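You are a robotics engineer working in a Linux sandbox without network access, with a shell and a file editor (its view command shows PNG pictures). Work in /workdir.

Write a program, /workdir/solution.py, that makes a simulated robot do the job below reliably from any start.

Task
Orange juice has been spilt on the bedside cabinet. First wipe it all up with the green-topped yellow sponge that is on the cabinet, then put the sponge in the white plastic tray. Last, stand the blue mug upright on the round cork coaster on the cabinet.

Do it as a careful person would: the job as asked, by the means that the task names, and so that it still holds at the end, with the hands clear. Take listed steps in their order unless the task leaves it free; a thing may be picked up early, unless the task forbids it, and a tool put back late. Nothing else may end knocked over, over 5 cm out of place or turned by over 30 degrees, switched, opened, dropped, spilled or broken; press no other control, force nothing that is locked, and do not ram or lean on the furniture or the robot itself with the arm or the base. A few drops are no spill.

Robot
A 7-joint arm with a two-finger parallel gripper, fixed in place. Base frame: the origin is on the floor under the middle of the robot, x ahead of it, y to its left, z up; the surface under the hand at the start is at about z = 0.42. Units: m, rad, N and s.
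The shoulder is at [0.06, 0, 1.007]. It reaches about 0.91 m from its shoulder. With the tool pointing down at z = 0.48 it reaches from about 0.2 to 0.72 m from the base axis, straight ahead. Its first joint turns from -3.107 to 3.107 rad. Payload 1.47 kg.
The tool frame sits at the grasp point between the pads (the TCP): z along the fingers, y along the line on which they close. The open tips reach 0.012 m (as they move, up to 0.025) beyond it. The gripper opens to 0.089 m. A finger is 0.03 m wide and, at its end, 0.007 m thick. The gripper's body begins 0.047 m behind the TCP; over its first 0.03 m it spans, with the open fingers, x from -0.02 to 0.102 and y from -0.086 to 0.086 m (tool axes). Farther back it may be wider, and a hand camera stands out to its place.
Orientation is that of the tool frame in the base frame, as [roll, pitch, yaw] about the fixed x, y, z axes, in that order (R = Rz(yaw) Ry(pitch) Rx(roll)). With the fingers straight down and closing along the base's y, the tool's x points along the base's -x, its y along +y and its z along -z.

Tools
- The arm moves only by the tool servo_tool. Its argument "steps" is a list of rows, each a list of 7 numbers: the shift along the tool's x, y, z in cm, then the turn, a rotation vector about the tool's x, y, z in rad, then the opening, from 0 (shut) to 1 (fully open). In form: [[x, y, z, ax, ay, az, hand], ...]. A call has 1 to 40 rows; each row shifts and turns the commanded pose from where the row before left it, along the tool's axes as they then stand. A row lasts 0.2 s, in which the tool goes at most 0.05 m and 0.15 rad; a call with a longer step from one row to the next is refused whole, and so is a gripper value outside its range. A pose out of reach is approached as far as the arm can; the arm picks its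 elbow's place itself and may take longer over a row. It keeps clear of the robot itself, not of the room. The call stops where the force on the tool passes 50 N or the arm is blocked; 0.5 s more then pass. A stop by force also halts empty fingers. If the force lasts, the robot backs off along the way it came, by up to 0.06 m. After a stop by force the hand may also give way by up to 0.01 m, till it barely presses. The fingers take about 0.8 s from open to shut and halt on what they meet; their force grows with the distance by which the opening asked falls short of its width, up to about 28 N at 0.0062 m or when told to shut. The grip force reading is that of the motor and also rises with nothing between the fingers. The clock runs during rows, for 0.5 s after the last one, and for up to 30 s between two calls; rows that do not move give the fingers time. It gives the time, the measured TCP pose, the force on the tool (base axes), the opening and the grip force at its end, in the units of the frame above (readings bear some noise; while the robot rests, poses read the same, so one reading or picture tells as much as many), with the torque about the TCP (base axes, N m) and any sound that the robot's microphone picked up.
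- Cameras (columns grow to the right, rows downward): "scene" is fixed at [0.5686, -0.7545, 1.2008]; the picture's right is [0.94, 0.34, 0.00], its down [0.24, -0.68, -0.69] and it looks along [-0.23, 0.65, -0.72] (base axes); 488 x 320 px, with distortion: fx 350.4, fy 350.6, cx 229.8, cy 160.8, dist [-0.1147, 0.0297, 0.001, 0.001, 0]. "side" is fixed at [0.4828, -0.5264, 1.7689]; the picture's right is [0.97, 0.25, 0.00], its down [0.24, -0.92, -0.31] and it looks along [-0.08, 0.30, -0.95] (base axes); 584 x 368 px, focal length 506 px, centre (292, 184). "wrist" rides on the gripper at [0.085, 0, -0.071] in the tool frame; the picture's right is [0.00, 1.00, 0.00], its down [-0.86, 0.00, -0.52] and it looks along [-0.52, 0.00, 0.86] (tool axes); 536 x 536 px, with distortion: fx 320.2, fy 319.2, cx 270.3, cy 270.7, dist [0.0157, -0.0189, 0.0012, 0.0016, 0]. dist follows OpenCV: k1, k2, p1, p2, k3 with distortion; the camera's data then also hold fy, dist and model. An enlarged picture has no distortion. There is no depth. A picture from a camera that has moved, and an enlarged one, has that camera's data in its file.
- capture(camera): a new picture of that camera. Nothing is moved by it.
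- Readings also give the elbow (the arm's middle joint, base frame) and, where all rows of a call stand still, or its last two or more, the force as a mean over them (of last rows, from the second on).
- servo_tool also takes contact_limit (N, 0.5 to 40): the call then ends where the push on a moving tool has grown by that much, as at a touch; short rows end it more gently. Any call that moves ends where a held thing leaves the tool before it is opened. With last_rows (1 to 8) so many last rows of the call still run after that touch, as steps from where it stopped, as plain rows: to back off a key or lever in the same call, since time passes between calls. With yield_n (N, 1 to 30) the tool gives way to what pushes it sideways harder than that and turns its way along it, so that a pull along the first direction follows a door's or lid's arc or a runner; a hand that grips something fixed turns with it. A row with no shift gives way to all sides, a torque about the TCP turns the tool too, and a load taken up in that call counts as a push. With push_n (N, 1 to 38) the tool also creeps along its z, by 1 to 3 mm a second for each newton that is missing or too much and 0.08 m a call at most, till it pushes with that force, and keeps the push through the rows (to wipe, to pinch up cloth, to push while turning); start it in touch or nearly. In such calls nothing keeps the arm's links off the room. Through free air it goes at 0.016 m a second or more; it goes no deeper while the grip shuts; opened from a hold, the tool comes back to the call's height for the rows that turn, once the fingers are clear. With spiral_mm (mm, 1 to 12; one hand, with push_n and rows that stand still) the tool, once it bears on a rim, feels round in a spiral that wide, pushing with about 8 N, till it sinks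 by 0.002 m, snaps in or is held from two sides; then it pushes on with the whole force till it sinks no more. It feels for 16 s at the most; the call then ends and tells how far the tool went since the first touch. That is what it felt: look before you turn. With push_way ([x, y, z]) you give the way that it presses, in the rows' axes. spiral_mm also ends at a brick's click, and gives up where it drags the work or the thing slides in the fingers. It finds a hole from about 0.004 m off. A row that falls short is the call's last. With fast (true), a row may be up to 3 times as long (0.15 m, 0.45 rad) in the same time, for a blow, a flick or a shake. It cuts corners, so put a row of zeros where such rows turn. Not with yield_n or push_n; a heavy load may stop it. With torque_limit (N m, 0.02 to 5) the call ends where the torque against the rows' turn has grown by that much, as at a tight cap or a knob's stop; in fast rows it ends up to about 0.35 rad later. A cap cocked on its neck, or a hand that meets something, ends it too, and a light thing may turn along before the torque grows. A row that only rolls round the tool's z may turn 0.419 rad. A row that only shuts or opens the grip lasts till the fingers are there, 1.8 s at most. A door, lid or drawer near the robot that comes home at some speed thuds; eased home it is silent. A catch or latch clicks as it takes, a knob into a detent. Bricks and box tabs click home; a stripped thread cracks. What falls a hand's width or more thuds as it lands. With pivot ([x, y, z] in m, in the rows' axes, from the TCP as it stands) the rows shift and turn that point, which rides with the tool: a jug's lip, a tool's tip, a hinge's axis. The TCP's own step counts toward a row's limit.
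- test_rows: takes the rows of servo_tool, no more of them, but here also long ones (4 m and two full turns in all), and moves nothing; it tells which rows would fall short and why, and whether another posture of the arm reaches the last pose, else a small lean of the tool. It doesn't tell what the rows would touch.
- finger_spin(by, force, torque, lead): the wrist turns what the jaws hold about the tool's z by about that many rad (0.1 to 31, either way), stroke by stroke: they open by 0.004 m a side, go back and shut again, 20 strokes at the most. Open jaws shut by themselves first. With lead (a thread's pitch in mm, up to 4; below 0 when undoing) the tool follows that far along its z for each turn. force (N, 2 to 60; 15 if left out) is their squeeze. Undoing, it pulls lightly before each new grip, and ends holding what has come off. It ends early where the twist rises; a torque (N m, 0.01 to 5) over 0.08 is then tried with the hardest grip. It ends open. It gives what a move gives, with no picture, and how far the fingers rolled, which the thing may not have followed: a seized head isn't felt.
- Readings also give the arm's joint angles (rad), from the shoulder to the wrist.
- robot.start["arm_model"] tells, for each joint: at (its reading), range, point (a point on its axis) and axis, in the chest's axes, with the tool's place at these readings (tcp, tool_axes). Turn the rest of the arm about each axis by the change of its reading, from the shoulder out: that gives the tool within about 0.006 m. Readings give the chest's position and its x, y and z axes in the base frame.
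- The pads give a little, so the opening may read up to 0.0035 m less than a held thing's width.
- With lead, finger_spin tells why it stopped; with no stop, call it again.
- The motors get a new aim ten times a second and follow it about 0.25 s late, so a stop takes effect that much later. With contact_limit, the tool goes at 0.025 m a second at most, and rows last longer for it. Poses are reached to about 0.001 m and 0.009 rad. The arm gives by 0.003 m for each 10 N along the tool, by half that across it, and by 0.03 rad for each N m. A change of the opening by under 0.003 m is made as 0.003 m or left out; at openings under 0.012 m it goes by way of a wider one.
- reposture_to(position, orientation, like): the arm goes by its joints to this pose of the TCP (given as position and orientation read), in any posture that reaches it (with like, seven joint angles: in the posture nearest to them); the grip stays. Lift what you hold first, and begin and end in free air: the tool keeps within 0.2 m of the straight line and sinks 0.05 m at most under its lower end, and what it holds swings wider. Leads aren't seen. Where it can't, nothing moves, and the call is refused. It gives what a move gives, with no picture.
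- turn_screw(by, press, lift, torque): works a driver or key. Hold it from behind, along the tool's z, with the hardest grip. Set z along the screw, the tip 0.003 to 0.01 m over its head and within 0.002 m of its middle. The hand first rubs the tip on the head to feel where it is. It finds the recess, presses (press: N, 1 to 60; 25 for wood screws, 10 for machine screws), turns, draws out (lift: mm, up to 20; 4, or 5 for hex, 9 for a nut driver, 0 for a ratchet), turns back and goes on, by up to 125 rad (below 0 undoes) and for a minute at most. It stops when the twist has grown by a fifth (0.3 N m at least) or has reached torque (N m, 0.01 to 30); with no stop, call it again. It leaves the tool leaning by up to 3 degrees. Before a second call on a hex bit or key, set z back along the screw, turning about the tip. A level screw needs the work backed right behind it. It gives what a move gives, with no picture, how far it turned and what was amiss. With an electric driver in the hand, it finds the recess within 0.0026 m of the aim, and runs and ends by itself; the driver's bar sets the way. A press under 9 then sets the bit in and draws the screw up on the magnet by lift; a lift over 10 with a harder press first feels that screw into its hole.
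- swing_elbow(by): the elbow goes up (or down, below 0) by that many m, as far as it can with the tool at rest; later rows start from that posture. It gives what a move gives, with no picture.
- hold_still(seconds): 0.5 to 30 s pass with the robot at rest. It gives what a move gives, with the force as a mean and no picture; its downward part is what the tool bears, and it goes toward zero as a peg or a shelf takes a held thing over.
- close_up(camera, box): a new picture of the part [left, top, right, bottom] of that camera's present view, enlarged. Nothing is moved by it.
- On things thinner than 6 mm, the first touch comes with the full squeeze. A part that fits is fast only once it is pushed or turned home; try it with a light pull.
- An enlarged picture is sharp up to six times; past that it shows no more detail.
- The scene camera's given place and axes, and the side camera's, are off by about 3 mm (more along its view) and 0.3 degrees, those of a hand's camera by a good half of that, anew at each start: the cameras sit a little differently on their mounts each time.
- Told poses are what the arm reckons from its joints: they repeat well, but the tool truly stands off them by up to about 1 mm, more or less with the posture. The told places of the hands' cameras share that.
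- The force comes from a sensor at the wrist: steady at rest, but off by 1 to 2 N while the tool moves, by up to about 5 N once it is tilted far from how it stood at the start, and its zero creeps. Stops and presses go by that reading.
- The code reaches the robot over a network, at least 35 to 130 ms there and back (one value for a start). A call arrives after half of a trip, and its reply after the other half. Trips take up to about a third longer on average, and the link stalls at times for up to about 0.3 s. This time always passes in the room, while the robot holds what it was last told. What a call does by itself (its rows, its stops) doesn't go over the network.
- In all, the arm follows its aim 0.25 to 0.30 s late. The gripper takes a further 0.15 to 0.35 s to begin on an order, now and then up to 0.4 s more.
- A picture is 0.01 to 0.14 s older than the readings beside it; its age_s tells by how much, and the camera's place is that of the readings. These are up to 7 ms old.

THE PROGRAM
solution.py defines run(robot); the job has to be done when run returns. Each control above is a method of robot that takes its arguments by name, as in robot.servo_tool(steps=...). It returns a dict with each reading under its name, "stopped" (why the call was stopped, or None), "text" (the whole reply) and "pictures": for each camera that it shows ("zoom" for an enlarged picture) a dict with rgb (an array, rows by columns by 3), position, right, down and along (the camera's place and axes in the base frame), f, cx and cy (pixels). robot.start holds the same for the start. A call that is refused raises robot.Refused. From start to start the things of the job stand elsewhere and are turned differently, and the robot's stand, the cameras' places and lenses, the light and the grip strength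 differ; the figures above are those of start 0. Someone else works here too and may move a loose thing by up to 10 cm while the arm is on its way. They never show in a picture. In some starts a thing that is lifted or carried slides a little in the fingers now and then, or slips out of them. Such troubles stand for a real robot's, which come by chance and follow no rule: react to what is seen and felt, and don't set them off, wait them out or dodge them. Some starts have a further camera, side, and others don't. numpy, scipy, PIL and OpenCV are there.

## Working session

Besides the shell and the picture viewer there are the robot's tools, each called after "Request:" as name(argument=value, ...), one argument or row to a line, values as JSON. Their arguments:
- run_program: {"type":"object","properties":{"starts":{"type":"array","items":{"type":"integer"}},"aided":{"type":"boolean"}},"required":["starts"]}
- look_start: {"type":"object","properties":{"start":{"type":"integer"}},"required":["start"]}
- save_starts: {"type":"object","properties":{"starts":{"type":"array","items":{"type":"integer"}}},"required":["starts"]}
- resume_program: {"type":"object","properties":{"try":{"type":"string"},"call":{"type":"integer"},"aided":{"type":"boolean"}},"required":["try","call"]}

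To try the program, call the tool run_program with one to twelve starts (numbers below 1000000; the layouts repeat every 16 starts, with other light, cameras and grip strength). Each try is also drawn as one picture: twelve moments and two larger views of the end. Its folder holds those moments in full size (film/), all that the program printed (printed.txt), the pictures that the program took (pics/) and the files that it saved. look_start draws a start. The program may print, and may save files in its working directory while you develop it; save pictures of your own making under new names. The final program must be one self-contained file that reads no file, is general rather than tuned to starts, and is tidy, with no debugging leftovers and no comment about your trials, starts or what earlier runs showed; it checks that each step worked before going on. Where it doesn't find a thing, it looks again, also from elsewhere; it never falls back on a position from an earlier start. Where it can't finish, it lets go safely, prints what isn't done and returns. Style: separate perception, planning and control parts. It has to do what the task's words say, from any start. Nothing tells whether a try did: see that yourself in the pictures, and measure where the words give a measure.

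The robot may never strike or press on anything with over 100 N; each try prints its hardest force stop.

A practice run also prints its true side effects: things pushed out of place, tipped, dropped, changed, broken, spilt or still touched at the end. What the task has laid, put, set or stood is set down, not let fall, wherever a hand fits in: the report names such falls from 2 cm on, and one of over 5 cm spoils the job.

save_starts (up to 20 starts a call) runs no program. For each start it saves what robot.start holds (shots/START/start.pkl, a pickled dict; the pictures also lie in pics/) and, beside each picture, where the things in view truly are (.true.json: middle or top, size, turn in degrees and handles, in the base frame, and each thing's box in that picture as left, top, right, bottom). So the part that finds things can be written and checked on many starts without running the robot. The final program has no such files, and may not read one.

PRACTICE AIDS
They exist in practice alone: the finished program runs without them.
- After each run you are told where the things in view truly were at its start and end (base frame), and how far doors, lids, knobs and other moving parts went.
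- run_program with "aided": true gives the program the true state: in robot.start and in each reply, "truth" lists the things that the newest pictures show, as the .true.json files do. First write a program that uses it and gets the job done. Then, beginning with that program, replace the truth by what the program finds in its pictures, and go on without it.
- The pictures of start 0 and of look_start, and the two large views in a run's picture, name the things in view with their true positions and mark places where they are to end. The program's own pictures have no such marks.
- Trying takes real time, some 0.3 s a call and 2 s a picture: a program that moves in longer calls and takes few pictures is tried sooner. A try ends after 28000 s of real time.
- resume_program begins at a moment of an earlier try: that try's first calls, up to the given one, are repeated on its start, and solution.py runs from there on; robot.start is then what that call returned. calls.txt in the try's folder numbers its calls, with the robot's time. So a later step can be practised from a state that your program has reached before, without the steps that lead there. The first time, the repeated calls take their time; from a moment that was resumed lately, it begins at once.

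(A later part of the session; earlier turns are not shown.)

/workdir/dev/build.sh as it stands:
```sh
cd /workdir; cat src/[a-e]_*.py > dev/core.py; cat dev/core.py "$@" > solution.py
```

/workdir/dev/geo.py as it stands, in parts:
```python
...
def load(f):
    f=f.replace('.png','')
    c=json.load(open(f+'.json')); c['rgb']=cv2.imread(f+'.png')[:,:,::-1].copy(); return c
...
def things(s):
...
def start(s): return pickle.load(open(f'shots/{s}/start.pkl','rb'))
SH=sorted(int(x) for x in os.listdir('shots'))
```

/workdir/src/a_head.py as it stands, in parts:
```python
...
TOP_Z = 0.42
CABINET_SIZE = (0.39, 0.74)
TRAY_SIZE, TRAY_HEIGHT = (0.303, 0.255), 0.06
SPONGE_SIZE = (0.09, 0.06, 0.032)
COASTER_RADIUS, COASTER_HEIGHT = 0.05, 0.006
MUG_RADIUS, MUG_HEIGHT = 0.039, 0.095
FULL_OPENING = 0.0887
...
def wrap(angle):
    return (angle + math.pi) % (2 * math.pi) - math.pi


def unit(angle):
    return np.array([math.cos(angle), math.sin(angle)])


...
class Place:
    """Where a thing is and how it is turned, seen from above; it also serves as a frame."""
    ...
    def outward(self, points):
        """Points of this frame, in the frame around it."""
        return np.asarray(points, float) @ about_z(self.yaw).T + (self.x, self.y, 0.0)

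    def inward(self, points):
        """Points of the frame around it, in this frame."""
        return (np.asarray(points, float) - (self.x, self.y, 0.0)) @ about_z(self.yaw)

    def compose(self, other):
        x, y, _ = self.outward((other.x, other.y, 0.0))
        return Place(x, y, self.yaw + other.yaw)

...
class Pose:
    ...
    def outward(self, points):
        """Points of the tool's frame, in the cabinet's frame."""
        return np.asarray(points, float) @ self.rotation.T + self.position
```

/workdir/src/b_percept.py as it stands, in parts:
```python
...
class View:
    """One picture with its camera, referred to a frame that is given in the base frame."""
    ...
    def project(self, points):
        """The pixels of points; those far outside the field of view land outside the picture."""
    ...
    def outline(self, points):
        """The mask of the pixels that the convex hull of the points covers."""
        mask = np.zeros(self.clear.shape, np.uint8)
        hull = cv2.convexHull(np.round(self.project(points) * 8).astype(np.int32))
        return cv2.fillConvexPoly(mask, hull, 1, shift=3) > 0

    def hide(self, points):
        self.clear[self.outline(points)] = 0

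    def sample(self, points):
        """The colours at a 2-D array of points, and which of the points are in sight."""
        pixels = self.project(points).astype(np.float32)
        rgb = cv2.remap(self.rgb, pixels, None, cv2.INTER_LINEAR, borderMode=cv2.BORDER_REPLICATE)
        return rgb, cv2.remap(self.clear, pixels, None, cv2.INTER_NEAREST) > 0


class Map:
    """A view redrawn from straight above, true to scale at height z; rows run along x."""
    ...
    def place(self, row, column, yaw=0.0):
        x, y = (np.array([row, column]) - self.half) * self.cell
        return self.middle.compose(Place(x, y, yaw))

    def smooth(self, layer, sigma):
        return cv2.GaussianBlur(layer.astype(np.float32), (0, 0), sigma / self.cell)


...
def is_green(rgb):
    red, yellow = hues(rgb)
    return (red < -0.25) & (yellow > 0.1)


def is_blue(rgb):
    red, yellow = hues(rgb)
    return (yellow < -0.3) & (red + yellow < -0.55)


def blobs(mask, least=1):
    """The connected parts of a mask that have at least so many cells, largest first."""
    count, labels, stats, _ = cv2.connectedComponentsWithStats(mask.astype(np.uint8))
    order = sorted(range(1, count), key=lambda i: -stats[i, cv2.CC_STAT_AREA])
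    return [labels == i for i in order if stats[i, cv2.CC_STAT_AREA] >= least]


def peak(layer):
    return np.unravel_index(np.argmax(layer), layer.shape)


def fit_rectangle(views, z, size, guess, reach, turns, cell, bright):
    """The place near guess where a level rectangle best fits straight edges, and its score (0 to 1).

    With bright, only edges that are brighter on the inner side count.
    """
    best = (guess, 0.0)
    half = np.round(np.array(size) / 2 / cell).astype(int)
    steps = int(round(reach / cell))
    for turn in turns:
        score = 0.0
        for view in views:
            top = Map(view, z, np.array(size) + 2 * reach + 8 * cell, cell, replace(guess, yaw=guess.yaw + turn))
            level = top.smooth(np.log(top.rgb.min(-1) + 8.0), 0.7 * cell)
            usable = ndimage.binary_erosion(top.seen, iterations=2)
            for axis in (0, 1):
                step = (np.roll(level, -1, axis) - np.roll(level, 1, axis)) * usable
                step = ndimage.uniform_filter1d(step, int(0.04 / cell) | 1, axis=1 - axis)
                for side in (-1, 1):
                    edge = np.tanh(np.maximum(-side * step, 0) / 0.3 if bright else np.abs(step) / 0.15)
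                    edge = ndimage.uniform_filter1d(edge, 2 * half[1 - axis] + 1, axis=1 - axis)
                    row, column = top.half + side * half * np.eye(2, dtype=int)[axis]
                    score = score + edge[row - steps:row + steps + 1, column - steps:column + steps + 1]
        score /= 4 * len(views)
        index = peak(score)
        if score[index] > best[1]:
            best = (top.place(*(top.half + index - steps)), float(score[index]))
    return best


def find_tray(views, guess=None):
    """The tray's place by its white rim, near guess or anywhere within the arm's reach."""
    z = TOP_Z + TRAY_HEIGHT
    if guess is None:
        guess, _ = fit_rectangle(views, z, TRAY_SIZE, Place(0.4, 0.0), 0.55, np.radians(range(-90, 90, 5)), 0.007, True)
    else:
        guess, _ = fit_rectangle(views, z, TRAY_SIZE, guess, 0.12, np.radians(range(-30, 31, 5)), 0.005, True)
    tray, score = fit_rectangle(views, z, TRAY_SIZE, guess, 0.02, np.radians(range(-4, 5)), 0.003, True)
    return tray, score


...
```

View /workdir/dev/o.png

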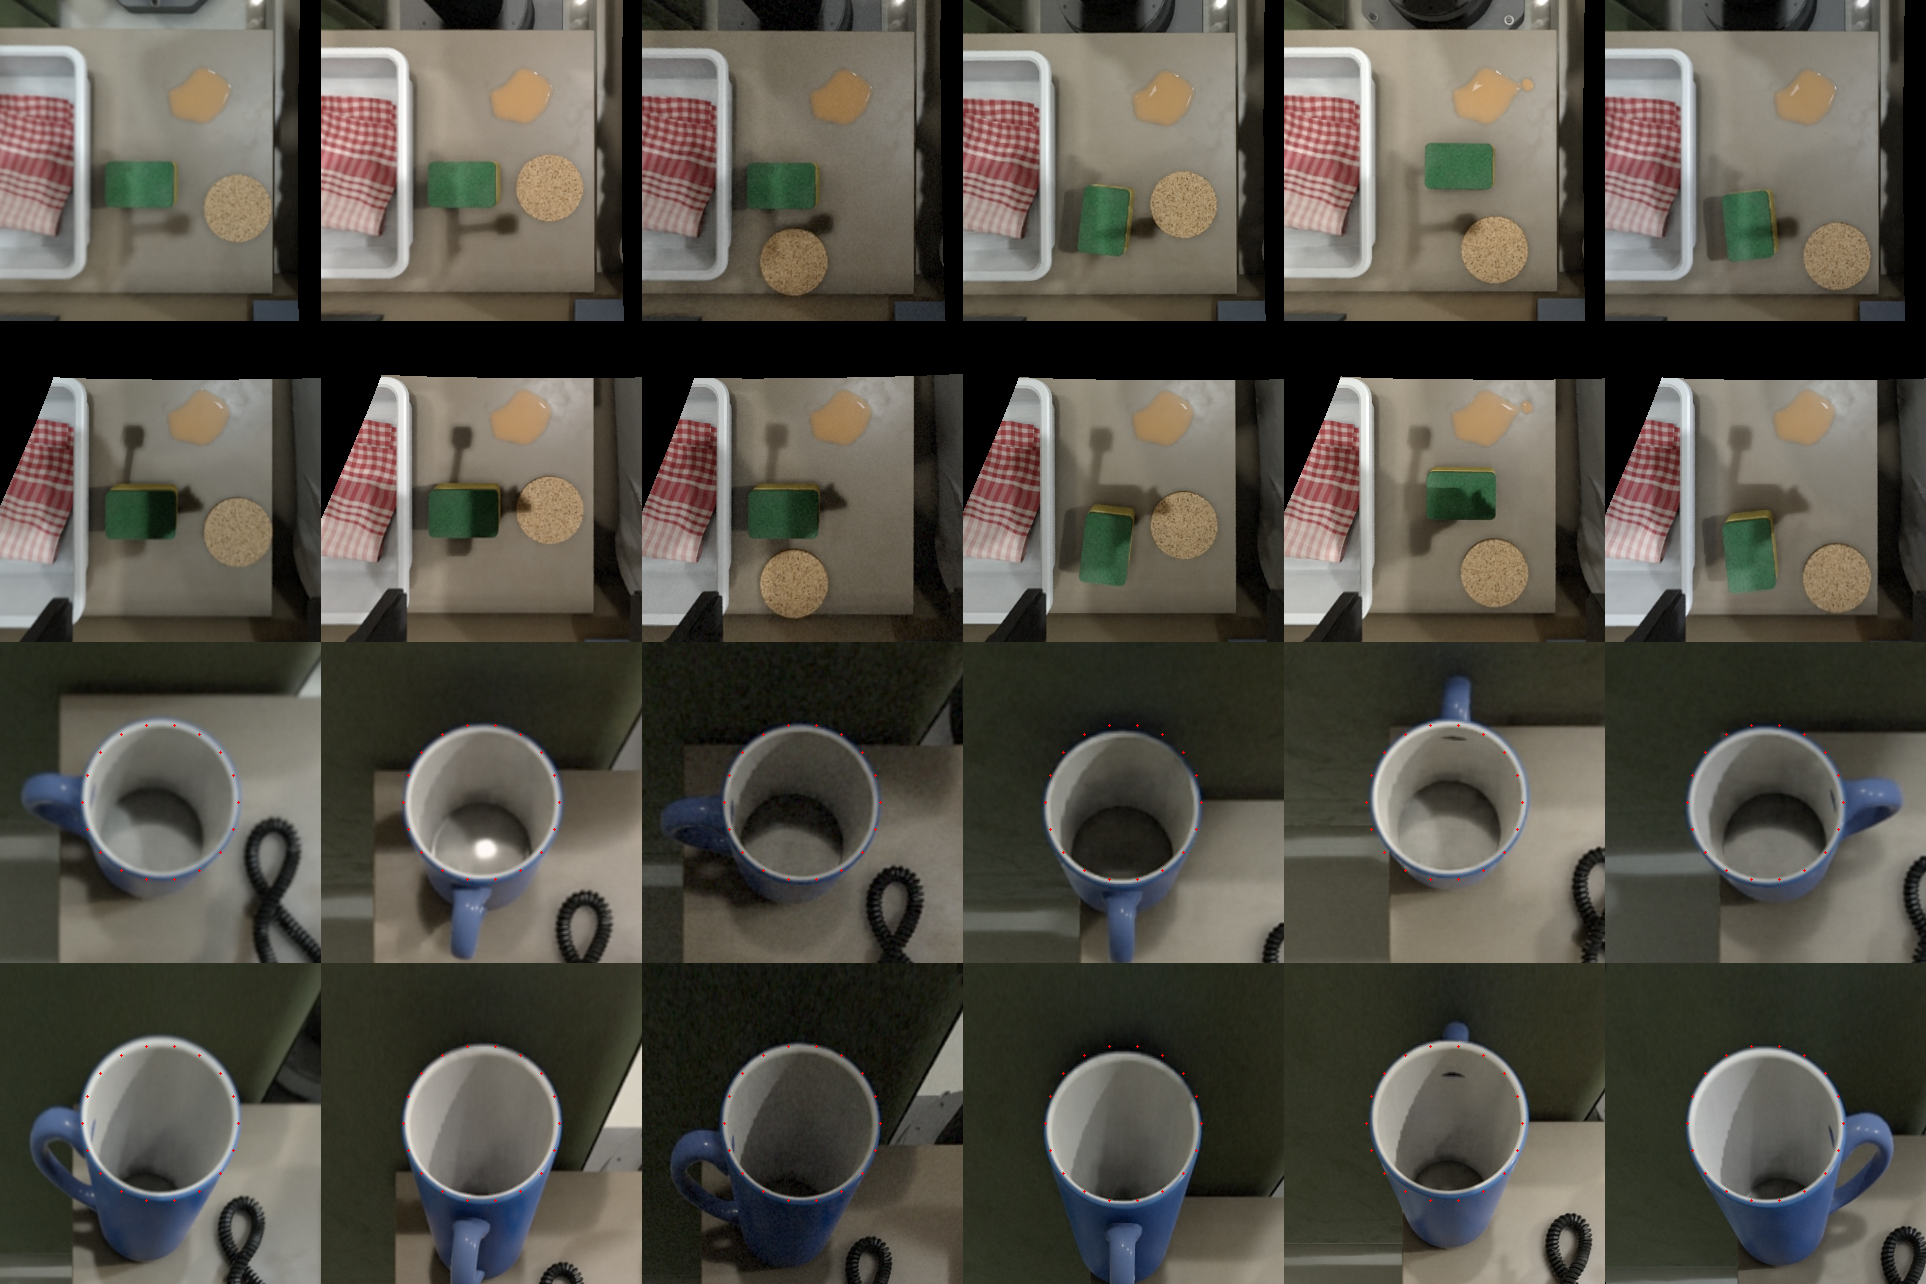

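```bash
cd /workdir; python3 - <<'E'
s=open('src/a_head.py').read()
s=s.rstrip('\n')+'''


def block(low, high, spacing=0.012):
    """Points all over the faces of a box."""
    axes = [np.linspace(a, b, max(2, math.ceil(abs(b - a) / spacing) + 1)) for a, b in zip(low, high)]
    points = np.stack(np.meshgrid(*axes, indexing="ij"), -1)
    inner = np.zeros(points.shape[:3], bool)
    inner[1:-1, 1:-1, 1:-1] = True
    return points[~inner]


def rings(radius, heights, count=24):
    angles = np.arange(count) * 2 * math.pi / count
    return np.array([(*(radius * unit(a)), z) for z in heights for a in angles])


def finger_shape(opening, side):
    """Points on one finger with its knuckle, in the tool's frame."""
    ahead = 0.013 * (1 - (opening / FULL_OPENING) ** 2.5)
    profile = [(0.012, 0.007, 0.015), (0.0, 0.011, 0.015), (-0.015, 0.014, 0.015), (-0.03, 0.02, 0.015),
               (-0.045, 0.028, 0.012), (-0.062, 0.042, 0.008), (-0.075, 0.042, 0.008)]
    return np.array([(x, side * (opening / 2 + y), z + ahead)
                     for z, thickness, half in profile for x in (-half, 0.0, half) for y in (0.0, thickness)])


PALM_SHAPE = block((-0.022, -0.05, -0.13), (0.022, 0.05, -0.047), 0.02)
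HAND_BODY = np.vstack([PALM_SHAPE,
                       block((-0.057, -0.018, -0.125), (-0.03, 0.018, -0.083), 0.02),
                       block((0.068, -0.017, -0.095), (0.102, 0.017, -0.052), 0.017),
                       rings(0.041, np.arange(-0.13, -0.31, -0.025), 12)])


def hand_shape(opening):
    return np.vstack([HAND_BODY, finger_shape(opening, -1), finger_shape(opening, 1)])


# A mug that stands at the origin with its handle along x.
MUG_BODY = rings(MUG_RADIUS, np.linspace(0.0, MUG_HEIGHT, 6))
MUG_HANDLE = np.array([(0.046, 0, 0.075), (0.054, 0, 0.078), (0.062, 0, 0.076), (0.069, 0, 0.069),
                       (0.072, 0, 0.058), (0.070, 0, 0.046), (0.063, 0, 0.035), (0.053, 0, 0.027)])
MUG_SHAPE = np.vstack([MUG_BODY] + [MUG_HANDLE + (0.005, y, 0.0) for y in (-0.007, 0.007)])
SPONGE_SHAPE = block((-SPONGE_SIZE[0] / 2, -SPONGE_SIZE[1] / 2 - 0.002, 0.0),
                     (SPONGE_SIZE[0] / 2, SPONGE_SIZE[1] / 2 + 0.002, SPONGE_SIZE[2]), 0.016)
TRAY_SHAPE = block((-TRAY_SIZE[0] / 2, -TRAY_SIZE[1] / 2, 0.0),
                   (TRAY_SIZE[0] / 2, TRAY_SIZE[1] / 2, TRAY_HEIGHT), 0.05)
COASTER_SHAPE = rings(COASTER_RADIUS, (0.0, COASTER_HEIGHT))


def standing(shape, place, z=TOP_Z, scale=1.0):
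    """The points of a shape that stands at a place, on a surface of height z."""
    return place.outward(shape * scale) + (0.0, 0.0, z)


'''
open('src/a_head.py','w').write(s)
s=open('src/b_percept.py').read()
s=s[:s.index('def find_tray')]+'''def fit_circle(top, layer, radius, gap, contrast):
    """Where a circle best parts high values of the layer within it from low ones around it.

    Gives the place, the mean fit (up to 1) of the part in sight and that part's share.
    """
    total, count, directions = 0.0, 0.0, 48
    for angle in np.arange(directions) * 2 * math.pi / directions:
        shifts = [tuple(-np.round(r * unit(angle) / top.cell).astype(int)) for r in (radius - gap, radius + gap)]
        inner, outer = (np.roll(layer, shift, (0, 1)) for shift in shifts)
        usable = np.roll(top.seen, shifts[0], (0, 1)) & np.roll(top.seen, shifts[1], (0, 1))
        total = total + np.tanh((inner - outer) / contrast) * usable
        count = count + usable
    border = int((radius + gap) / top.cell) + 1
    score = np.zeros_like(layer)
    score[border:-border, border:-border] = top.smooth(total, 0.8 * top.cell)[border:-border, border:-border]
    index = peak(score)
    return top.place(*index), float(total[index] / max(count[index], 1)), float(count[index] / directions)


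def on_cabinet(points, margin=0.0):
    return np.all(np.abs(np.asarray(points)[..., :2]) < np.array(CABINET_SIZE) / 2 + margin, -1)


def find_tray(views, guess=None):
    """The tray's place by its white rim, near guess or anywhere within the arm's reach."""
    z = TOP_Z + TRAY_HEIGHT
    if guess is None:
        guess, _ = fit_rectangle(views, z, TRAY_SIZE, Place(0.4, 0.0), 0.55, range(-90, 90, 5), 0.007, True)
    else:
        guess, _ = fit_rectangle(views, z, TRAY_SIZE, guess, 0.12, range(-30, 31, 5), 0.005, True)
    tray, score = fit_rectangle(views, z, TRAY_SIZE, guess, 0.02, range(-4, 5), 0.003, True)
    return tray if score > 0.35 else None


def find_cabinet(views, guess):
    """The cabinet's place by the edges of its top."""
    guess, _ = fit_rectangle(views, TOP_Z, CABINET_SIZE, guess, 0.1, range(-8, 9), 0.004, False)
    cabinet, score = fit_rectangle(views, TOP_Z, CABINET_SIZE, guess, 0.01, np.arange(-1.5, 1.6, 0.5), 0.002, False)
    return cabinet if score > 0.25 else None


def find_sponge(view, floor=TOP_Z):
    """The place of the sponge, lying wholly in sight on a surface of the given height; yaw is along it."""
    top = Map(view, floor + SPONGE_SIZE[2] - 0.0035, np.add(CABINET_SIZE, 0.06), 0.0015)
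    green = ndimage.binary_opening(is_green(top.smooth(top.rgb, 0.001)) & top.seen, iterations=2)
    for blob in blobs(green, 0.6 * SPONGE_SIZE[0] * SPONGE_SIZE[1] / top.cell ** 2):
        (row, column), sides, angle = cv2.minAreaRect(np.argwhere(blob).astype(np.float32))
        error = np.sort(sides)[::-1] * top.cell - SPONGE_SIZE[:2]
        if np.all(error > -0.008) and np.all(error < 0.014):
            return top.place(row, column, math.radians(angle + (90 if sides[1] > sides[0] else 0)))
    return None


def find_coaster(view, near=None):
    """The coaster's place by its round edge: anywhere if nearly all of it shows, else close to near."""
    z = TOP_Z + COASTER_HEIGHT - 0.001

    def fit(size, cell, middle):
        top = Map(view, z, size, cell, middle)
        rgb = top.smooth(top.rgb, 0.0012)
        top.seen &= ~ndimage.binary_dilation(is_blue(rgb), iterations=2)
        orange = (rgb[..., 0] - rgb[..., 2]) / (np.median(rgb[top.seen, 0]) + 10.0) if top.seen.any() else rgb[..., 0] * 0
        return fit_circle(top, orange, COASTER_RADIUS, 0.003, 0.2)

    least_share = 0.8 if near is None else 0.3
    if near is None:
        near, _, _ = fit(np.add(CABINET_SIZE, 0.04), 0.002, Place())
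    coaster, quality, share = fit((0.16, 0.16), 0.0008, near)
    return coaster if quality > 0.6 and share > least_share else None


def find_juice(view):
    """The points of the cabinet's top that are orange with juice, and a map of what was in sight."""
    top = Map(view, TOP_Z, CABINET_SIZE, 0.002)
    top.seen &= on_cabinet(top.points, -0.004)
    if top.seen.sum() < 500:
        return np.empty((0, 2)), top
    red, green, blue = np.moveaxis(top.smooth(top.rgb, 0.0015), -1, 0)
    scale = np.median(red[top.seen]) + 10.0
    orange, reddish = [(layer - np.median(layer[top.seen])) / scale for layer in (red - blue, red - green)]
    wet = top.seen & (orange > 0.13) & (reddish > 0.06) & (reddish > 0.2 * orange) & (green > blue)
    wet = sum(blobs(wet, 4), np.zeros_like(wet))
    return top.points[ndimage.binary_fill_holes(wet), :2], top


def spot_mug(view):
    """The rough place of the mug, by its blue."""
    top = Map(view, TOP_Z + 0.55 * MUG_HEIGHT, np.add(CABINET_SIZE, 0.1), 0.002)
    blue = is_blue(top.smooth(top.rgb, 0.0015)) & top.seen
    parts = blobs(ndimage.binary_closing(blue, iterations=3), 0.0003 / top.cell ** 2)
    return top.place(*np.argwhere(parts[0]).mean(0)) if parts else None


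def find_rim(view, near, floor=TOP_Z):
    """The place of the upright mug by the edge between its white lip and its blue side."""
    for size, cell in ((0.24, 0.0012), (0.1, 0.0004)):
        top = Map(view, floor + MUG_HEIGHT - 0.001, (size, size), cell, replace(near, yaw=0.0))
        whiteness = top.smooth(np.log(top.rgb[..., 0] + 8.0), 0.0006)
        near, quality, share = fit_circle(top, whiteness, MUG_RADIUS - 0.0018, 0.0018, 0.3)
    return near if quality > 0.55 and share > 0.6 else None


def find_handle(view, mug, floor=TOP_Z):
    """Which way the handle points, from the blue that shows outside the mug's body."""
    body = view.outline(standing(MUG_BODY, mug, floor, (1.06, 1.06, 1.0)))
    angles = np.radians(np.arange(0, 360, 2))
    points = np.array([standing(MUG_HANDLE, replace(mug, yaw=angle), floor) for angle in angles])
    rgb, seen = view.sample(points)
    pixels = view.project(points).astype(np.float32)
    seen &= cv2.remap(body.astype(np.uint8), pixels, None, cv2.INTER_NEAREST) == 0
    votes = ndimage.gaussian_filter1d((is_blue(rgb) & seen).sum(1).astype(float), 2.5, mode="wrap")
    return wrap(float(angles[np.argmax(votes)])) if votes.max() > 1.0 else None


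def find_mug(view, floor=TOP_Z):
    """The place of the upright mug; yaw is where its handle points."""
    rough = spot_mug(view)
    mug = rough and find_rim(view, rough, floor)
    handle = mug and find_handle(view, mug, floor)
    return None if handle is None else replace(mug, yaw=handle)


'''
s=s.replace("guess.yaw + turn))","guess.yaw + math.radians(turn)))").replace("    With bright, only edges","    It is tried at the given turns (in degrees).  With bright, only edges")
open('src/b_percept.py','w').write(s)
E
sh dev/build.sh; cat > dev/t.py <<'E'
import sys,time; sys.path.insert(0,'dev')
from geo import *; from core import *
def e(p,t): return None if p is None else ((p.xy-t[:2])*1000).round(1).tolist()
for s in (3,5,9,10,12,13):
    D=pickle.load(open(f'runs/009_start{s}/survey.pkl','rb')); T=things(s); t0=time.time()
    tt=Place(*T['tray'],T['yaw']); ct=tt.compose(Place(-0.005,0.01))
    I=lambda k:ct.inward([*T[k],0])
    V={k:View(D[k][0],ct) for k in D}
    cb=find_cabinet([V['s1']],Place(0.02,-0.02,0.02)); tr=find_tray([V['s1']],Place(0.02,0.02))
    print(s,'cab',e(cb,np.zeros(2)),np.degrees(cb.yaw).round(1),'tray',e(tr,I('tray')))
    for k in ('s1','s2'):
        sp=find_sponge(V[k]); co=find_coaster(V[k])
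        V[k].hide(standing(TRAY_SHAPE,tr,scale=1.03)); V[k].hide(standing(COASTER_SHAPE,co,scale=1.12)); V[k].hide(standing(SPONGE_SHAPE,sp,scale=1.15))
        j,_=find_juice(V[k])
        print('  ',k,'sp',e(sp,I('sponge')),np.degrees(wrap(2*(sp.yaw+ct.yaw-T['syaw']))/2).round(1),'co',e(co,I('coaster')),'juice',len(j),j.min(0).round(3),j.max(0).round(3))
    m=find_mug(V['m1']); m2=find_rim(V['m2'],m)
    print('   mug',e(m,I('mug')),np.degrees(wrap(m.yaw+ct.yaw-T['handle'])).round(1),e(m2,I('mug')),'%.1f'%(time.time()-t0))
for s in SH:
    T=things(s); ct=Place(*T['tray'],T['yaw']).compose(Place(-0.005,0.01)); I=lambda k:ct.inward([*T[k],0])
    v=View(start(s)['pictures']['scene'],ct)
    print(s,e(spot_mug(v),I('mug')),e(find_coaster(v),I('coaster')),e(find_sponge(v),I('sponge')),end=' | ')
E
python3 dev/t.py
```

```text
3 cab [-0.0, -4.1] -0.4 tray [-2.0, 3.0]
   s1 sp [-1.7, -1.7] -0.0 co [-1.0, 0.0] juice 1429 [-0.14   0.124] [0.16  0.304]
   s2 sp [1.3, -4.0] -0.0 co [1.0, -0.8] juice 1343 [-0.136  0.212] [-0.054  0.302]Traceback (most recent call last):
  File "/workdir/dev/t.py", line 16, in <module>
    m=find_mug(V['m1']); m2=find_rim(V['m2'],m)
                            ~~~~~~~~^^^^^^^^^^^
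  File "/workdir/dev/core.py", line 372, in find_rim
    top = Map(view, floor + MUG_HEIGHT - 0.001, (size, size), cell, replace(near, yaw=0.0))
                                                                    ~~~~~~~^^^^^^^^^^^^^^^
    raise TypeError("replace() should be called on dataclass instances")
TypeError: replace() should be called on dataclass instances
```

```bash
cd /workdir && ls . src dev runs && cat src/a_head.py
```

```text
.:
dev
pics
runs
shots
solution.py
src
start0

dev:
base.py
build.sh
core.py
geo.py
hand.py
m_scene.png
m_side.png
m_wrist.png
mont.py
o.png
o2.png
sheet.py
survey.py
t.py
tr.py

runs:
002_start0
003_start0
004_start0
005_start0
006_start0
008_start0
009_start10
009_start12
009_start13
009_start3
009_start5
009_start9

src:
a_head.py
b_percept.py
"""Wipe up the juice with the sponge, put the sponge in the tray, stand the mug on the coaster.

The file has five parts: models, perception, planning, control and the job itself.
Lengths are in m, angles in rad.  Places are given in the cabinet's frame: the origin lies
under the middle of its top, x points to the wall, y along the wall to the bed, z up from the floor.
"""
import math
from dataclasses import dataclass, replace

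import cv2
import numpy as np
from scipy import ndimage
from scipy.spatial.transform import Rotation

# ======================================================================================
# Models: the sizes of things, frames and poses
# ======================================================================================

TOP_Z = 0.42
CABINET_SIZE = (0.39, 0.74)
TRAY_SIZE, TRAY_HEIGHT = (0.303, 0.255), 0.06
SPONGE_SIZE = (0.09, 0.06, 0.032)
COASTER_RADIUS, COASTER_HEIGHT = 0.05, 0.006
MUG_RADIUS, MUG_HEIGHT = 0.039, 0.095
FULL_OPENING = 0.0887


class Failure(Exception):
    """A step of the job could not be done."""


def wrap(angle):
    return (angle + math.pi) % (2 * math.pi) - math.pi


def unit(angle):
    return np.array([math.cos(angle), math.sin(angle)])


def about_z(angle):
    c, s = math.cos(angle), math.sin(angle)
    return np.array([[c, -s, 0.0], [s, c, 0.0], [0.0, 0.0, 1.0]])


@dataclass(frozen=True)
class Place:
    """Where a thing is and how it is turned, seen from above; it also serves as a frame."""
    x: float = 0.0
    y: float = 0.0
    yaw: float = 0.0

    @property
    def xy(self):
        return np.array([self.x, self.y])

    def outward(self, points):
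        """Points of this frame, in the frame around it."""
        return np.asarray(points, float) @ about_z(self.yaw).T + (self.x, self.y, 0.0)

    def inward(self, points):
        """Points of the frame around it, in this frame."""
        return (np.asarray(points, float) - (self.x, self.y, 0.0)) @ about_z(self.yaw)

    def compose(self, other):
        x, y, _ = self.outward((other.x, other.y, 0.0))
        return Place(x, y, self.yaw + other.yaw)

    def distance(self, other):
        return math.hypot(self.x - other.x, self.y - other.y)


@dataclass(frozen=True)
class Pose:
    """A pose of the tool with its fingers closing level.

    heading is where the camera's side of the hand points.  With lean 0 the fingers point
    straight down; with lean above 0 the wrist tilts away from the camera's side.
    """
    x: float
    y: float
    z: float
    heading: float
    lean: float = 0.0

    @property
    def position(self):
        return np.array([self.x, self.y, self.z])

    @property
    def rotation(self):
        c, s = math.cos(self.lean), math.sin(self.lean)
        return about_z(self.heading) @ np.array([[c, 0.0, s], [0.0, -1.0, 0.0], [s, 0.0, -c]])

    def at(self, z):
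        return replace(self, z=z)

    def shifted(self, dx=0.0, dy=0.0, dz=0.0):
        return replace(self, x=self.x + dx, y=self.y + dy, z=self.z + dz)

    def outward(self, points):
        """Points of the tool's frame, in the cabinet's frame."""
        return np.asarray(points, float) @ self.rotation.T + self.position


def block(low, high, spacing=0.012):
    """Points all over the faces of a box."""
    axes = [np.linspace(a, b, max(2, math.ceil(abs(b - a) / spacing) + 1)) for a, b in zip(low, high)]
    points = np.stack(np.meshgrid(*axes, indexing="ij"), -1)
    inner = np.zeros(points.shape[:3], bool)
    inner[1:-1, 1:-1, 1:-1] = True
    return points[~inner]


def rings(radius, heights, count=24):
    angles = np.arange(count) * 2 * math.pi / count
    return np.array([(*(radius * unit(a)), z) for z in heights for a in angles])


def finger_shape(opening, side):
    """Points on one finger with its knuckle, in the tool's frame."""
    ahead = 0.013 * (1 - (opening / FULL_OPENING) ** 2.5)
    profile = [(0.012, 0.007, 0.015), (0.0, 0.011, 0.015), (-0.015, 0.014, 0.015), (-0.03, 0.02, 0.015),
               (-0.045, 0.028, 0.012), (-0.062, 0.042, 0.008), (-0.075, 0.042, 0.008)]
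    return np.array([(x, side * (opening / 2 + y), z + ahead)
                     for z, thickness, half in profile for x in (-half, 0.0, half) for y in (0.0, thickness)])


PALM_SHAPE = block((-0.022, -0.05, -0.13), (0.022, 0.05, -0.047), 0.02)
HAND_BODY = np.vstack([PALM_SHAPE,
                       block((-0.057, -0.018, -0.125), (-0.03, 0.018, -0.083), 0.02),
                       block((0.068, -0.017, -0.095), (0.102, 0.017, -0.052), 0.017),
                       rings(0.041, np.arange(-0.13, -0.31, -0.025), 12)])


def hand_shape(opening):
    return np.vstack([HAND_BODY, finger_shape(opening, -1), finger_shape(opening, 1)])


# A mug that stands at the origin with its handle along x.
MUG_BODY = rings(MUG_RADIUS, np.linspace(0.0, MUG_HEIGHT, 6))
MUG_HANDLE = np.array([(0.046, 0, 0.075), (0.054, 0, 0.078), (0.062, 0, 0.076), (0.069, 0, 0.069),
                       (0.072, 0, 0.058), (0.070, 0, 0.046), (0.063, 0, 0.035), (0.053, 0, 0.027)])
MUG_SHAPE = np.vstack([MUG_BODY] + [MUG_HANDLE + (0.005, y, 0.0) for y in (-0.007, 0.007)])
SPONGE_SHAPE = block((-SPONGE_SIZE[0] / 2, -SPONGE_SIZE[1] / 2 - 0.002, 0.0),
                     (SPONGE_SIZE[0] / 2, SPONGE_SIZE[1] / 2 + 0.002, SPONGE_SIZE[2]), 0.016)
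TRAY_SHAPE = block((-TRAY_SIZE[0] / 2, -TRAY_SIZE[1] / 2, 0.0),
                   (TRAY_SIZE[0] / 2, TRAY_SIZE[1] / 2, TRAY_HEIGHT), 0.05)
COASTER_SHAPE = rings(COASTER_RADIUS, (0.0, COASTER_HEIGHT))


def standing(shape, place, z=TOP_Z, scale=1.0):
    """The points of a shape that stands at a place, on a surface of height z."""
    return place.outward(shape * scale) + (0.0, 0.0, z)
```

```bash
cd /workdir && cat src/b_percept.py
```

```text
# ======================================================================================
# Perception: from pictures to places
# ======================================================================================

class View:
    """One picture with its camera, referred to a frame that is given in the base frame."""

    def __init__(self, picture, frame):
        self.rgb = np.asarray(picture["rgb"], np.float32)
        self.origin = frame.inward(picture["position"])
        axes = np.array([picture["right"], picture["down"], picture["along"]], float)
        self.axes = axes @ about_z(frame.yaw)
        self.focal = np.array([picture["f"], picture.get("fy", picture["f"])], float)
        self.centre = np.array([picture["cx"], picture["cy"]], float)
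        self.dist = np.array(picture.get("dist", np.zeros(5)), float)
        self.clear = np.ones(self.rgb.shape[:2], np.uint8)

    def project(self, points):
        """The pixels of points; those far outside the field of view land outside the picture."""
        local = (np.asarray(points, float) - self.origin) @ self.axes.T
        depth = np.maximum(local[..., 2], 1e-3)
        x, y = local[..., 0] / depth, local[..., 1] / depth
        r2 = np.minimum(x * x + y * y, 1.6)
        k1, k2, p1, p2, k3 = self.dist
        radial = 1 + r2 * (k1 + r2 * (k2 + r2 * k3))
        x, y = np.clip(x, -3, 3), np.clip(y, -3, 3)
        bent = np.stack([x * radial + 2 * p1 * x * y + p2 * (r2 + 2 * x * x),
                         y * radial + 2 * p2 * x * y + p1 * (r2 + 2 * y * y)], -1)
        return bent * self.focal + self.centre

    def outline(self, points):
        """The mask of the pixels that the convex hull of the points covers."""
        mask = np.zeros(self.clear.shape, np.uint8)
        hull = cv2.convexHull(np.round(self.project(points) * 8).astype(np.int32))
        return cv2.fillConvexPoly(mask, hull, 1, shift=3) > 0

    def hide(self, points):
        self.clear[self.outline(points)] = 0

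    def sample(self, points):
        """The colours at a 2-D array of points, and which of the points are in sight."""
        pixels = self.project(points).astype(np.float32)
        rgb = cv2.remap(self.rgb, pixels, None, cv2.INTER_LINEAR, borderMode=cv2.BORDER_REPLICATE)
        return rgb, cv2.remap(self.clear, pixels, None, cv2.INTER_NEAREST) > 0


class Map:
    """A view redrawn from straight above, true to scale at height z; rows run along x."""

    def __init__(self, view, z, size, cell, middle=Place()):
        self.cell, self.middle = cell, middle
        self.half = np.round(np.array(size) / 2 / cell).astype(int)
        x, y = np.meshgrid(*[np.arange(-n, n + 1) * cell for n in self.half], indexing="ij")
        self.points = middle.outward(np.stack([x, y, np.full_like(x, z)], -1))
        self.rgb, self.seen = view.sample(self.points)

    def place(self, row, column, yaw=0.0):
        x, y = (np.array([row, column]) - self.half) * self.cell
        return self.middle.compose(Place(x, y, yaw))

    def smooth(self, layer, sigma):
        return cv2.GaussianBlur(layer.astype(np.float32), (0, 0), sigma / self.cell)


def hues(rgb):
    """log(red / green) and log(green / blue): colour without brightness."""
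    level = np.log(rgb + 4.0)
    return level[..., 0] - level[..., 1], level[..., 1] - level[..., 2]


def is_green(rgb):
    red, yellow = hues(rgb)
    return (red < -0.25) & (yellow > 0.1)


def is_blue(rgb):
    red, yellow = hues(rgb)
    return (yellow < -0.3) & (red + yellow < -0.55)


def blobs(mask, least=1):
    """The connected parts of a mask that have at least so many cells, largest first."""
    count, labels, stats, _ = cv2.connectedComponentsWithStats(mask.astype(np.uint8))
    order = sorted(range(1, count), key=lambda i: -stats[i, cv2.CC_STAT_AREA])
    return [labels == i for i in order if stats[i, cv2.CC_STAT_AREA] >= least]


def peak(layer):
    return np.unravel_index(np.argmax(layer), layer.shape)


def fit_rectangle(views, z, size, guess, reach, turns, cell, bright):
    """The place near guess where a level rectangle best fits straight edges, and its score (0 to 1).

    It is tried at the given turns (in degrees).  With bright, only edges that are brighter on the inner side count.
    """
    best = (guess, 0.0)
    half = np.round(np.array(size) / 2 / cell).astype(int)
    steps = int(round(reach / cell))
    for turn in turns:
        score = 0.0
        for view in views:
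            top = Map(view, z, np.array(size) + 2 * reach + 8 * cell, cell, replace(guess, yaw=guess.yaw + math.radians(turn)))
            level = top.smooth(np.log(top.rgb.min(-1) + 8.0), 0.7 * cell)
            usable = ndimage.binary_erosion(top.seen, iterations=2)
            for axis in (0, 1):
                step = (np.roll(level, -1, axis) - np.roll(level, 1, axis)) * usable
                step = ndimage.uniform_filter1d(step, int(0.04 / cell) | 1, axis=1 - axis)
                for side in (-1, 1):
                    edge = np.tanh(np.maximum(-side * step, 0) / 0.3 if bright else np.abs(step) / 0.15)
                    edge = ndimage.uniform_filter1d(edge, 2 * half[1 - axis] + 1, axis=1 - axis)
                    row, column = top.half + side * half * np.eye(2, dtype=int)[axis]
                    score = score + edge[row - steps:row + steps + 1, column - steps:column + steps + 1]
        score /= 4 * len(views)
        index = peak(score)
        if score[index] > best[1]:
            best = (top.place(*(top.half + index - steps)), float(score[index]))
    return best


def fit_circle(top, layer, radius, gap, contrast):
    """Where a circle best parts high values of the layer within it from low ones around it.

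    Gives the place, the mean fit (up to 1) of the part in sight and that part's share.
    """
    total, count, directions = 0.0, 0.0, 48
    for angle in np.arange(directions) * 2 * math.pi / directions:
        shifts = [tuple(-np.round(r * unit(angle) / top.cell).astype(int)) for r in (radius - gap, radius + gap)]
        inner, outer = (np.roll(layer, shift, (0, 1)) for shift in shifts)
        usable = np.roll(top.seen, shifts[0], (0, 1)) & np.roll(top.seen, shifts[1], (0, 1))
        total = total + np.tanh((inner - outer) / contrast) * usable
        count = count + usable
    border = int((radius + gap) / top.cell) + 1
    score = np.zeros_like(layer)
    score[border:-border, border:-border] = top.smooth(total, 0.8 * top.cell)[border:-border, border:-border]
    index = peak(score)
    return top.place(*index), float(total[index] / max(count[index], 1)), float(count[index] / directions)


def on_cabinet(points, margin=0.0):
    return np.all(np.abs(np.asarray(points)[..., :2]) < np.array(CABINET_SIZE) / 2 + margin, -1)


def find_tray(views, guess=None):
    """The tray's place by its white rim, near guess or anywhere within the arm's reach."""
    z = TOP_Z + TRAY_HEIGHT
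    if guess is None:
        guess, _ = fit_rectangle(views, z, TRAY_SIZE, Place(0.4, 0.0), 0.55, range(-90, 90, 5), 0.007, True)
    else:
        guess, _ = fit_rectangle(views, z, TRAY_SIZE, guess, 0.12, range(-30, 31, 5), 0.005, True)
    tray, score = fit_rectangle(views, z, TRAY_SIZE, guess, 0.02, range(-4, 5), 0.003, True)
    return tray if score > 0.35 else None


def find_cabinet(views, guess):
    """The cabinet's place by the edges of its top."""
    guess, _ = fit_rectangle(views, TOP_Z, CABINET_SIZE, guess, 0.1, range(-8, 9), 0.004, False)
    cabinet, score = fit_rectangle(views, TOP_Z, CABINET_SIZE, guess, 0.01, np.arange(-1.5, 1.6, 0.5), 0.002, False)
    return cabinet if score > 0.25 else None


def find_sponge(view, floor=TOP_Z):
    """The place of the sponge, lying wholly in sight on a surface of the given height; yaw is along it."""
    top = Map(view, floor + SPONGE_SIZE[2] - 0.0035, np.add(CABINET_SIZE, 0.06), 0.0015)
    green = ndimage.binary_opening(is_green(top.smooth(top.rgb, 0.001)) & top.seen, iterations=2)
    for blob in blobs(green, 0.6 * SPONGE_SIZE[0] * SPONGE_SIZE[1] / top.cell ** 2):
        (row, column), sides, angle = cv2.minAreaRect(np.argwhere(blob).astype(np.float32))
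        error = np.sort(sides)[::-1] * top.cell - SPONGE_SIZE[:2]
        if np.all(error > -0.008) and np.all(error < 0.014):
            return top.place(row, column, math.radians(angle + (90 if sides[1] > sides[0] else 0)))
    return None


def find_coaster(view, near=None):
    """The coaster's place by its round edge: anywhere if nearly all of it shows, else close to near."""
    z = TOP_Z + COASTER_HEIGHT - 0.001

    def fit(size, cell, middle):
        top = Map(view, z, size, cell, middle)
        rgb = top.smooth(top.rgb, 0.0012)
        top.seen &= ~ndimage.binary_dilation(is_blue(rgb), iterations=2)
        orange = (rgb[..., 0] - rgb[..., 2]) / (np.median(rgb[top.seen, 0]) + 10.0) if top.seen.any() else rgb[..., 0] * 0
        return fit_circle(top, orange, COASTER_RADIUS, 0.003, 0.2)

    least_share = 0.8 if near is None else 0.3
    if near is None:
        near, _, _ = fit(np.add(CABINET_SIZE, 0.04), 0.002, Place())
    coaster, quality, share = fit((0.16, 0.16), 0.0008, near)
    return coaster if quality > 0.6 and share > least_share else None


def find_juice(view):
    """The points of the cabinet's top that are orange with juice, and a map of what was in sight."""
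    top = Map(view, TOP_Z, CABINET_SIZE, 0.002)
    top.seen &= on_cabinet(top.points, -0.004)
    if top.seen.sum() < 500:
        return np.empty((0, 2)), top
    red, green, blue = np.moveaxis(top.smooth(top.rgb, 0.0015), -1, 0)
    scale = np.median(red[top.seen]) + 10.0
    orange, reddish = [(layer - np.median(layer[top.seen])) / scale for layer in (red - blue, red - green)]
    wet = top.seen & (orange > 0.13) & (reddish > 0.06) & (reddish > 0.2 * orange) & (green > blue)
    wet = sum(blobs(wet, 4), np.zeros_like(wet))
    return top.points[ndimage.binary_fill_holes(wet), :2], top


def spot_mug(view):
    """The rough place of the mug, by its blue."""
    top = Map(view, TOP_Z + 0.55 * MUG_HEIGHT, np.add(CABINET_SIZE, 0.1), 0.002)
    blue = is_blue(top.smooth(top.rgb, 0.0015)) & top.seen
    parts = blobs(ndimage.binary_closing(blue, iterations=3), 0.0003 / top.cell ** 2)
    return top.place(*np.argwhere(parts[0]).mean(0)) if parts else None


def find_rim(view, near, floor=TOP_Z):
    """The place of the upright mug by the edge between its white lip and its blue side."""
    for size, cell in ((0.24, 0.0012), (0.1, 0.0004)):
        top = Map(view, floor + MUG_HEIGHT - 0.001, (size, size), cell, replace(near, yaw=0.0))
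        whiteness = top.smooth(np.log(top.rgb[..., 0] + 8.0), 0.0006)
        near, quality, share = fit_circle(top, whiteness, MUG_RADIUS - 0.0018, 0.0018, 0.3)
    return near if quality > 0.55 and share > 0.6 else None


def find_handle(view, mug, floor=TOP_Z):
    """Which way the handle points, from the blue that shows outside the mug's body."""
    body = view.outline(standing(MUG_BODY, mug, floor, (1.06, 1.06, 1.0)))
    angles = np.radians(np.arange(0, 360, 2))
    points = np.array([standing(MUG_HANDLE, replace(mug, yaw=angle), floor) for angle in angles])
    rgb, seen = view.sample(points)
    pixels = view.project(points).astype(np.float32)
    seen &= cv2.remap(body.astype(np.uint8), pixels, None, cv2.INTER_NEAREST) == 0
    votes = ndimage.gaussian_filter1d((is_blue(rgb) & seen).sum(1).astype(float), 2.5, mode="wrap")
    return wrap(float(angles[np.argmax(votes)])) if votes.max() > 1.0 else None


def find_mug(view, floor=TOP_Z):
    """The place of the upright mug; yaw is where its handle points."""
    rough = spot_mug(view)
    mug = rough and find_rim(view, rough, floor)
    handle = mug and find_handle(view, mug, floor)
    return None if handle is None else replace(mug, yaw=handle)
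```

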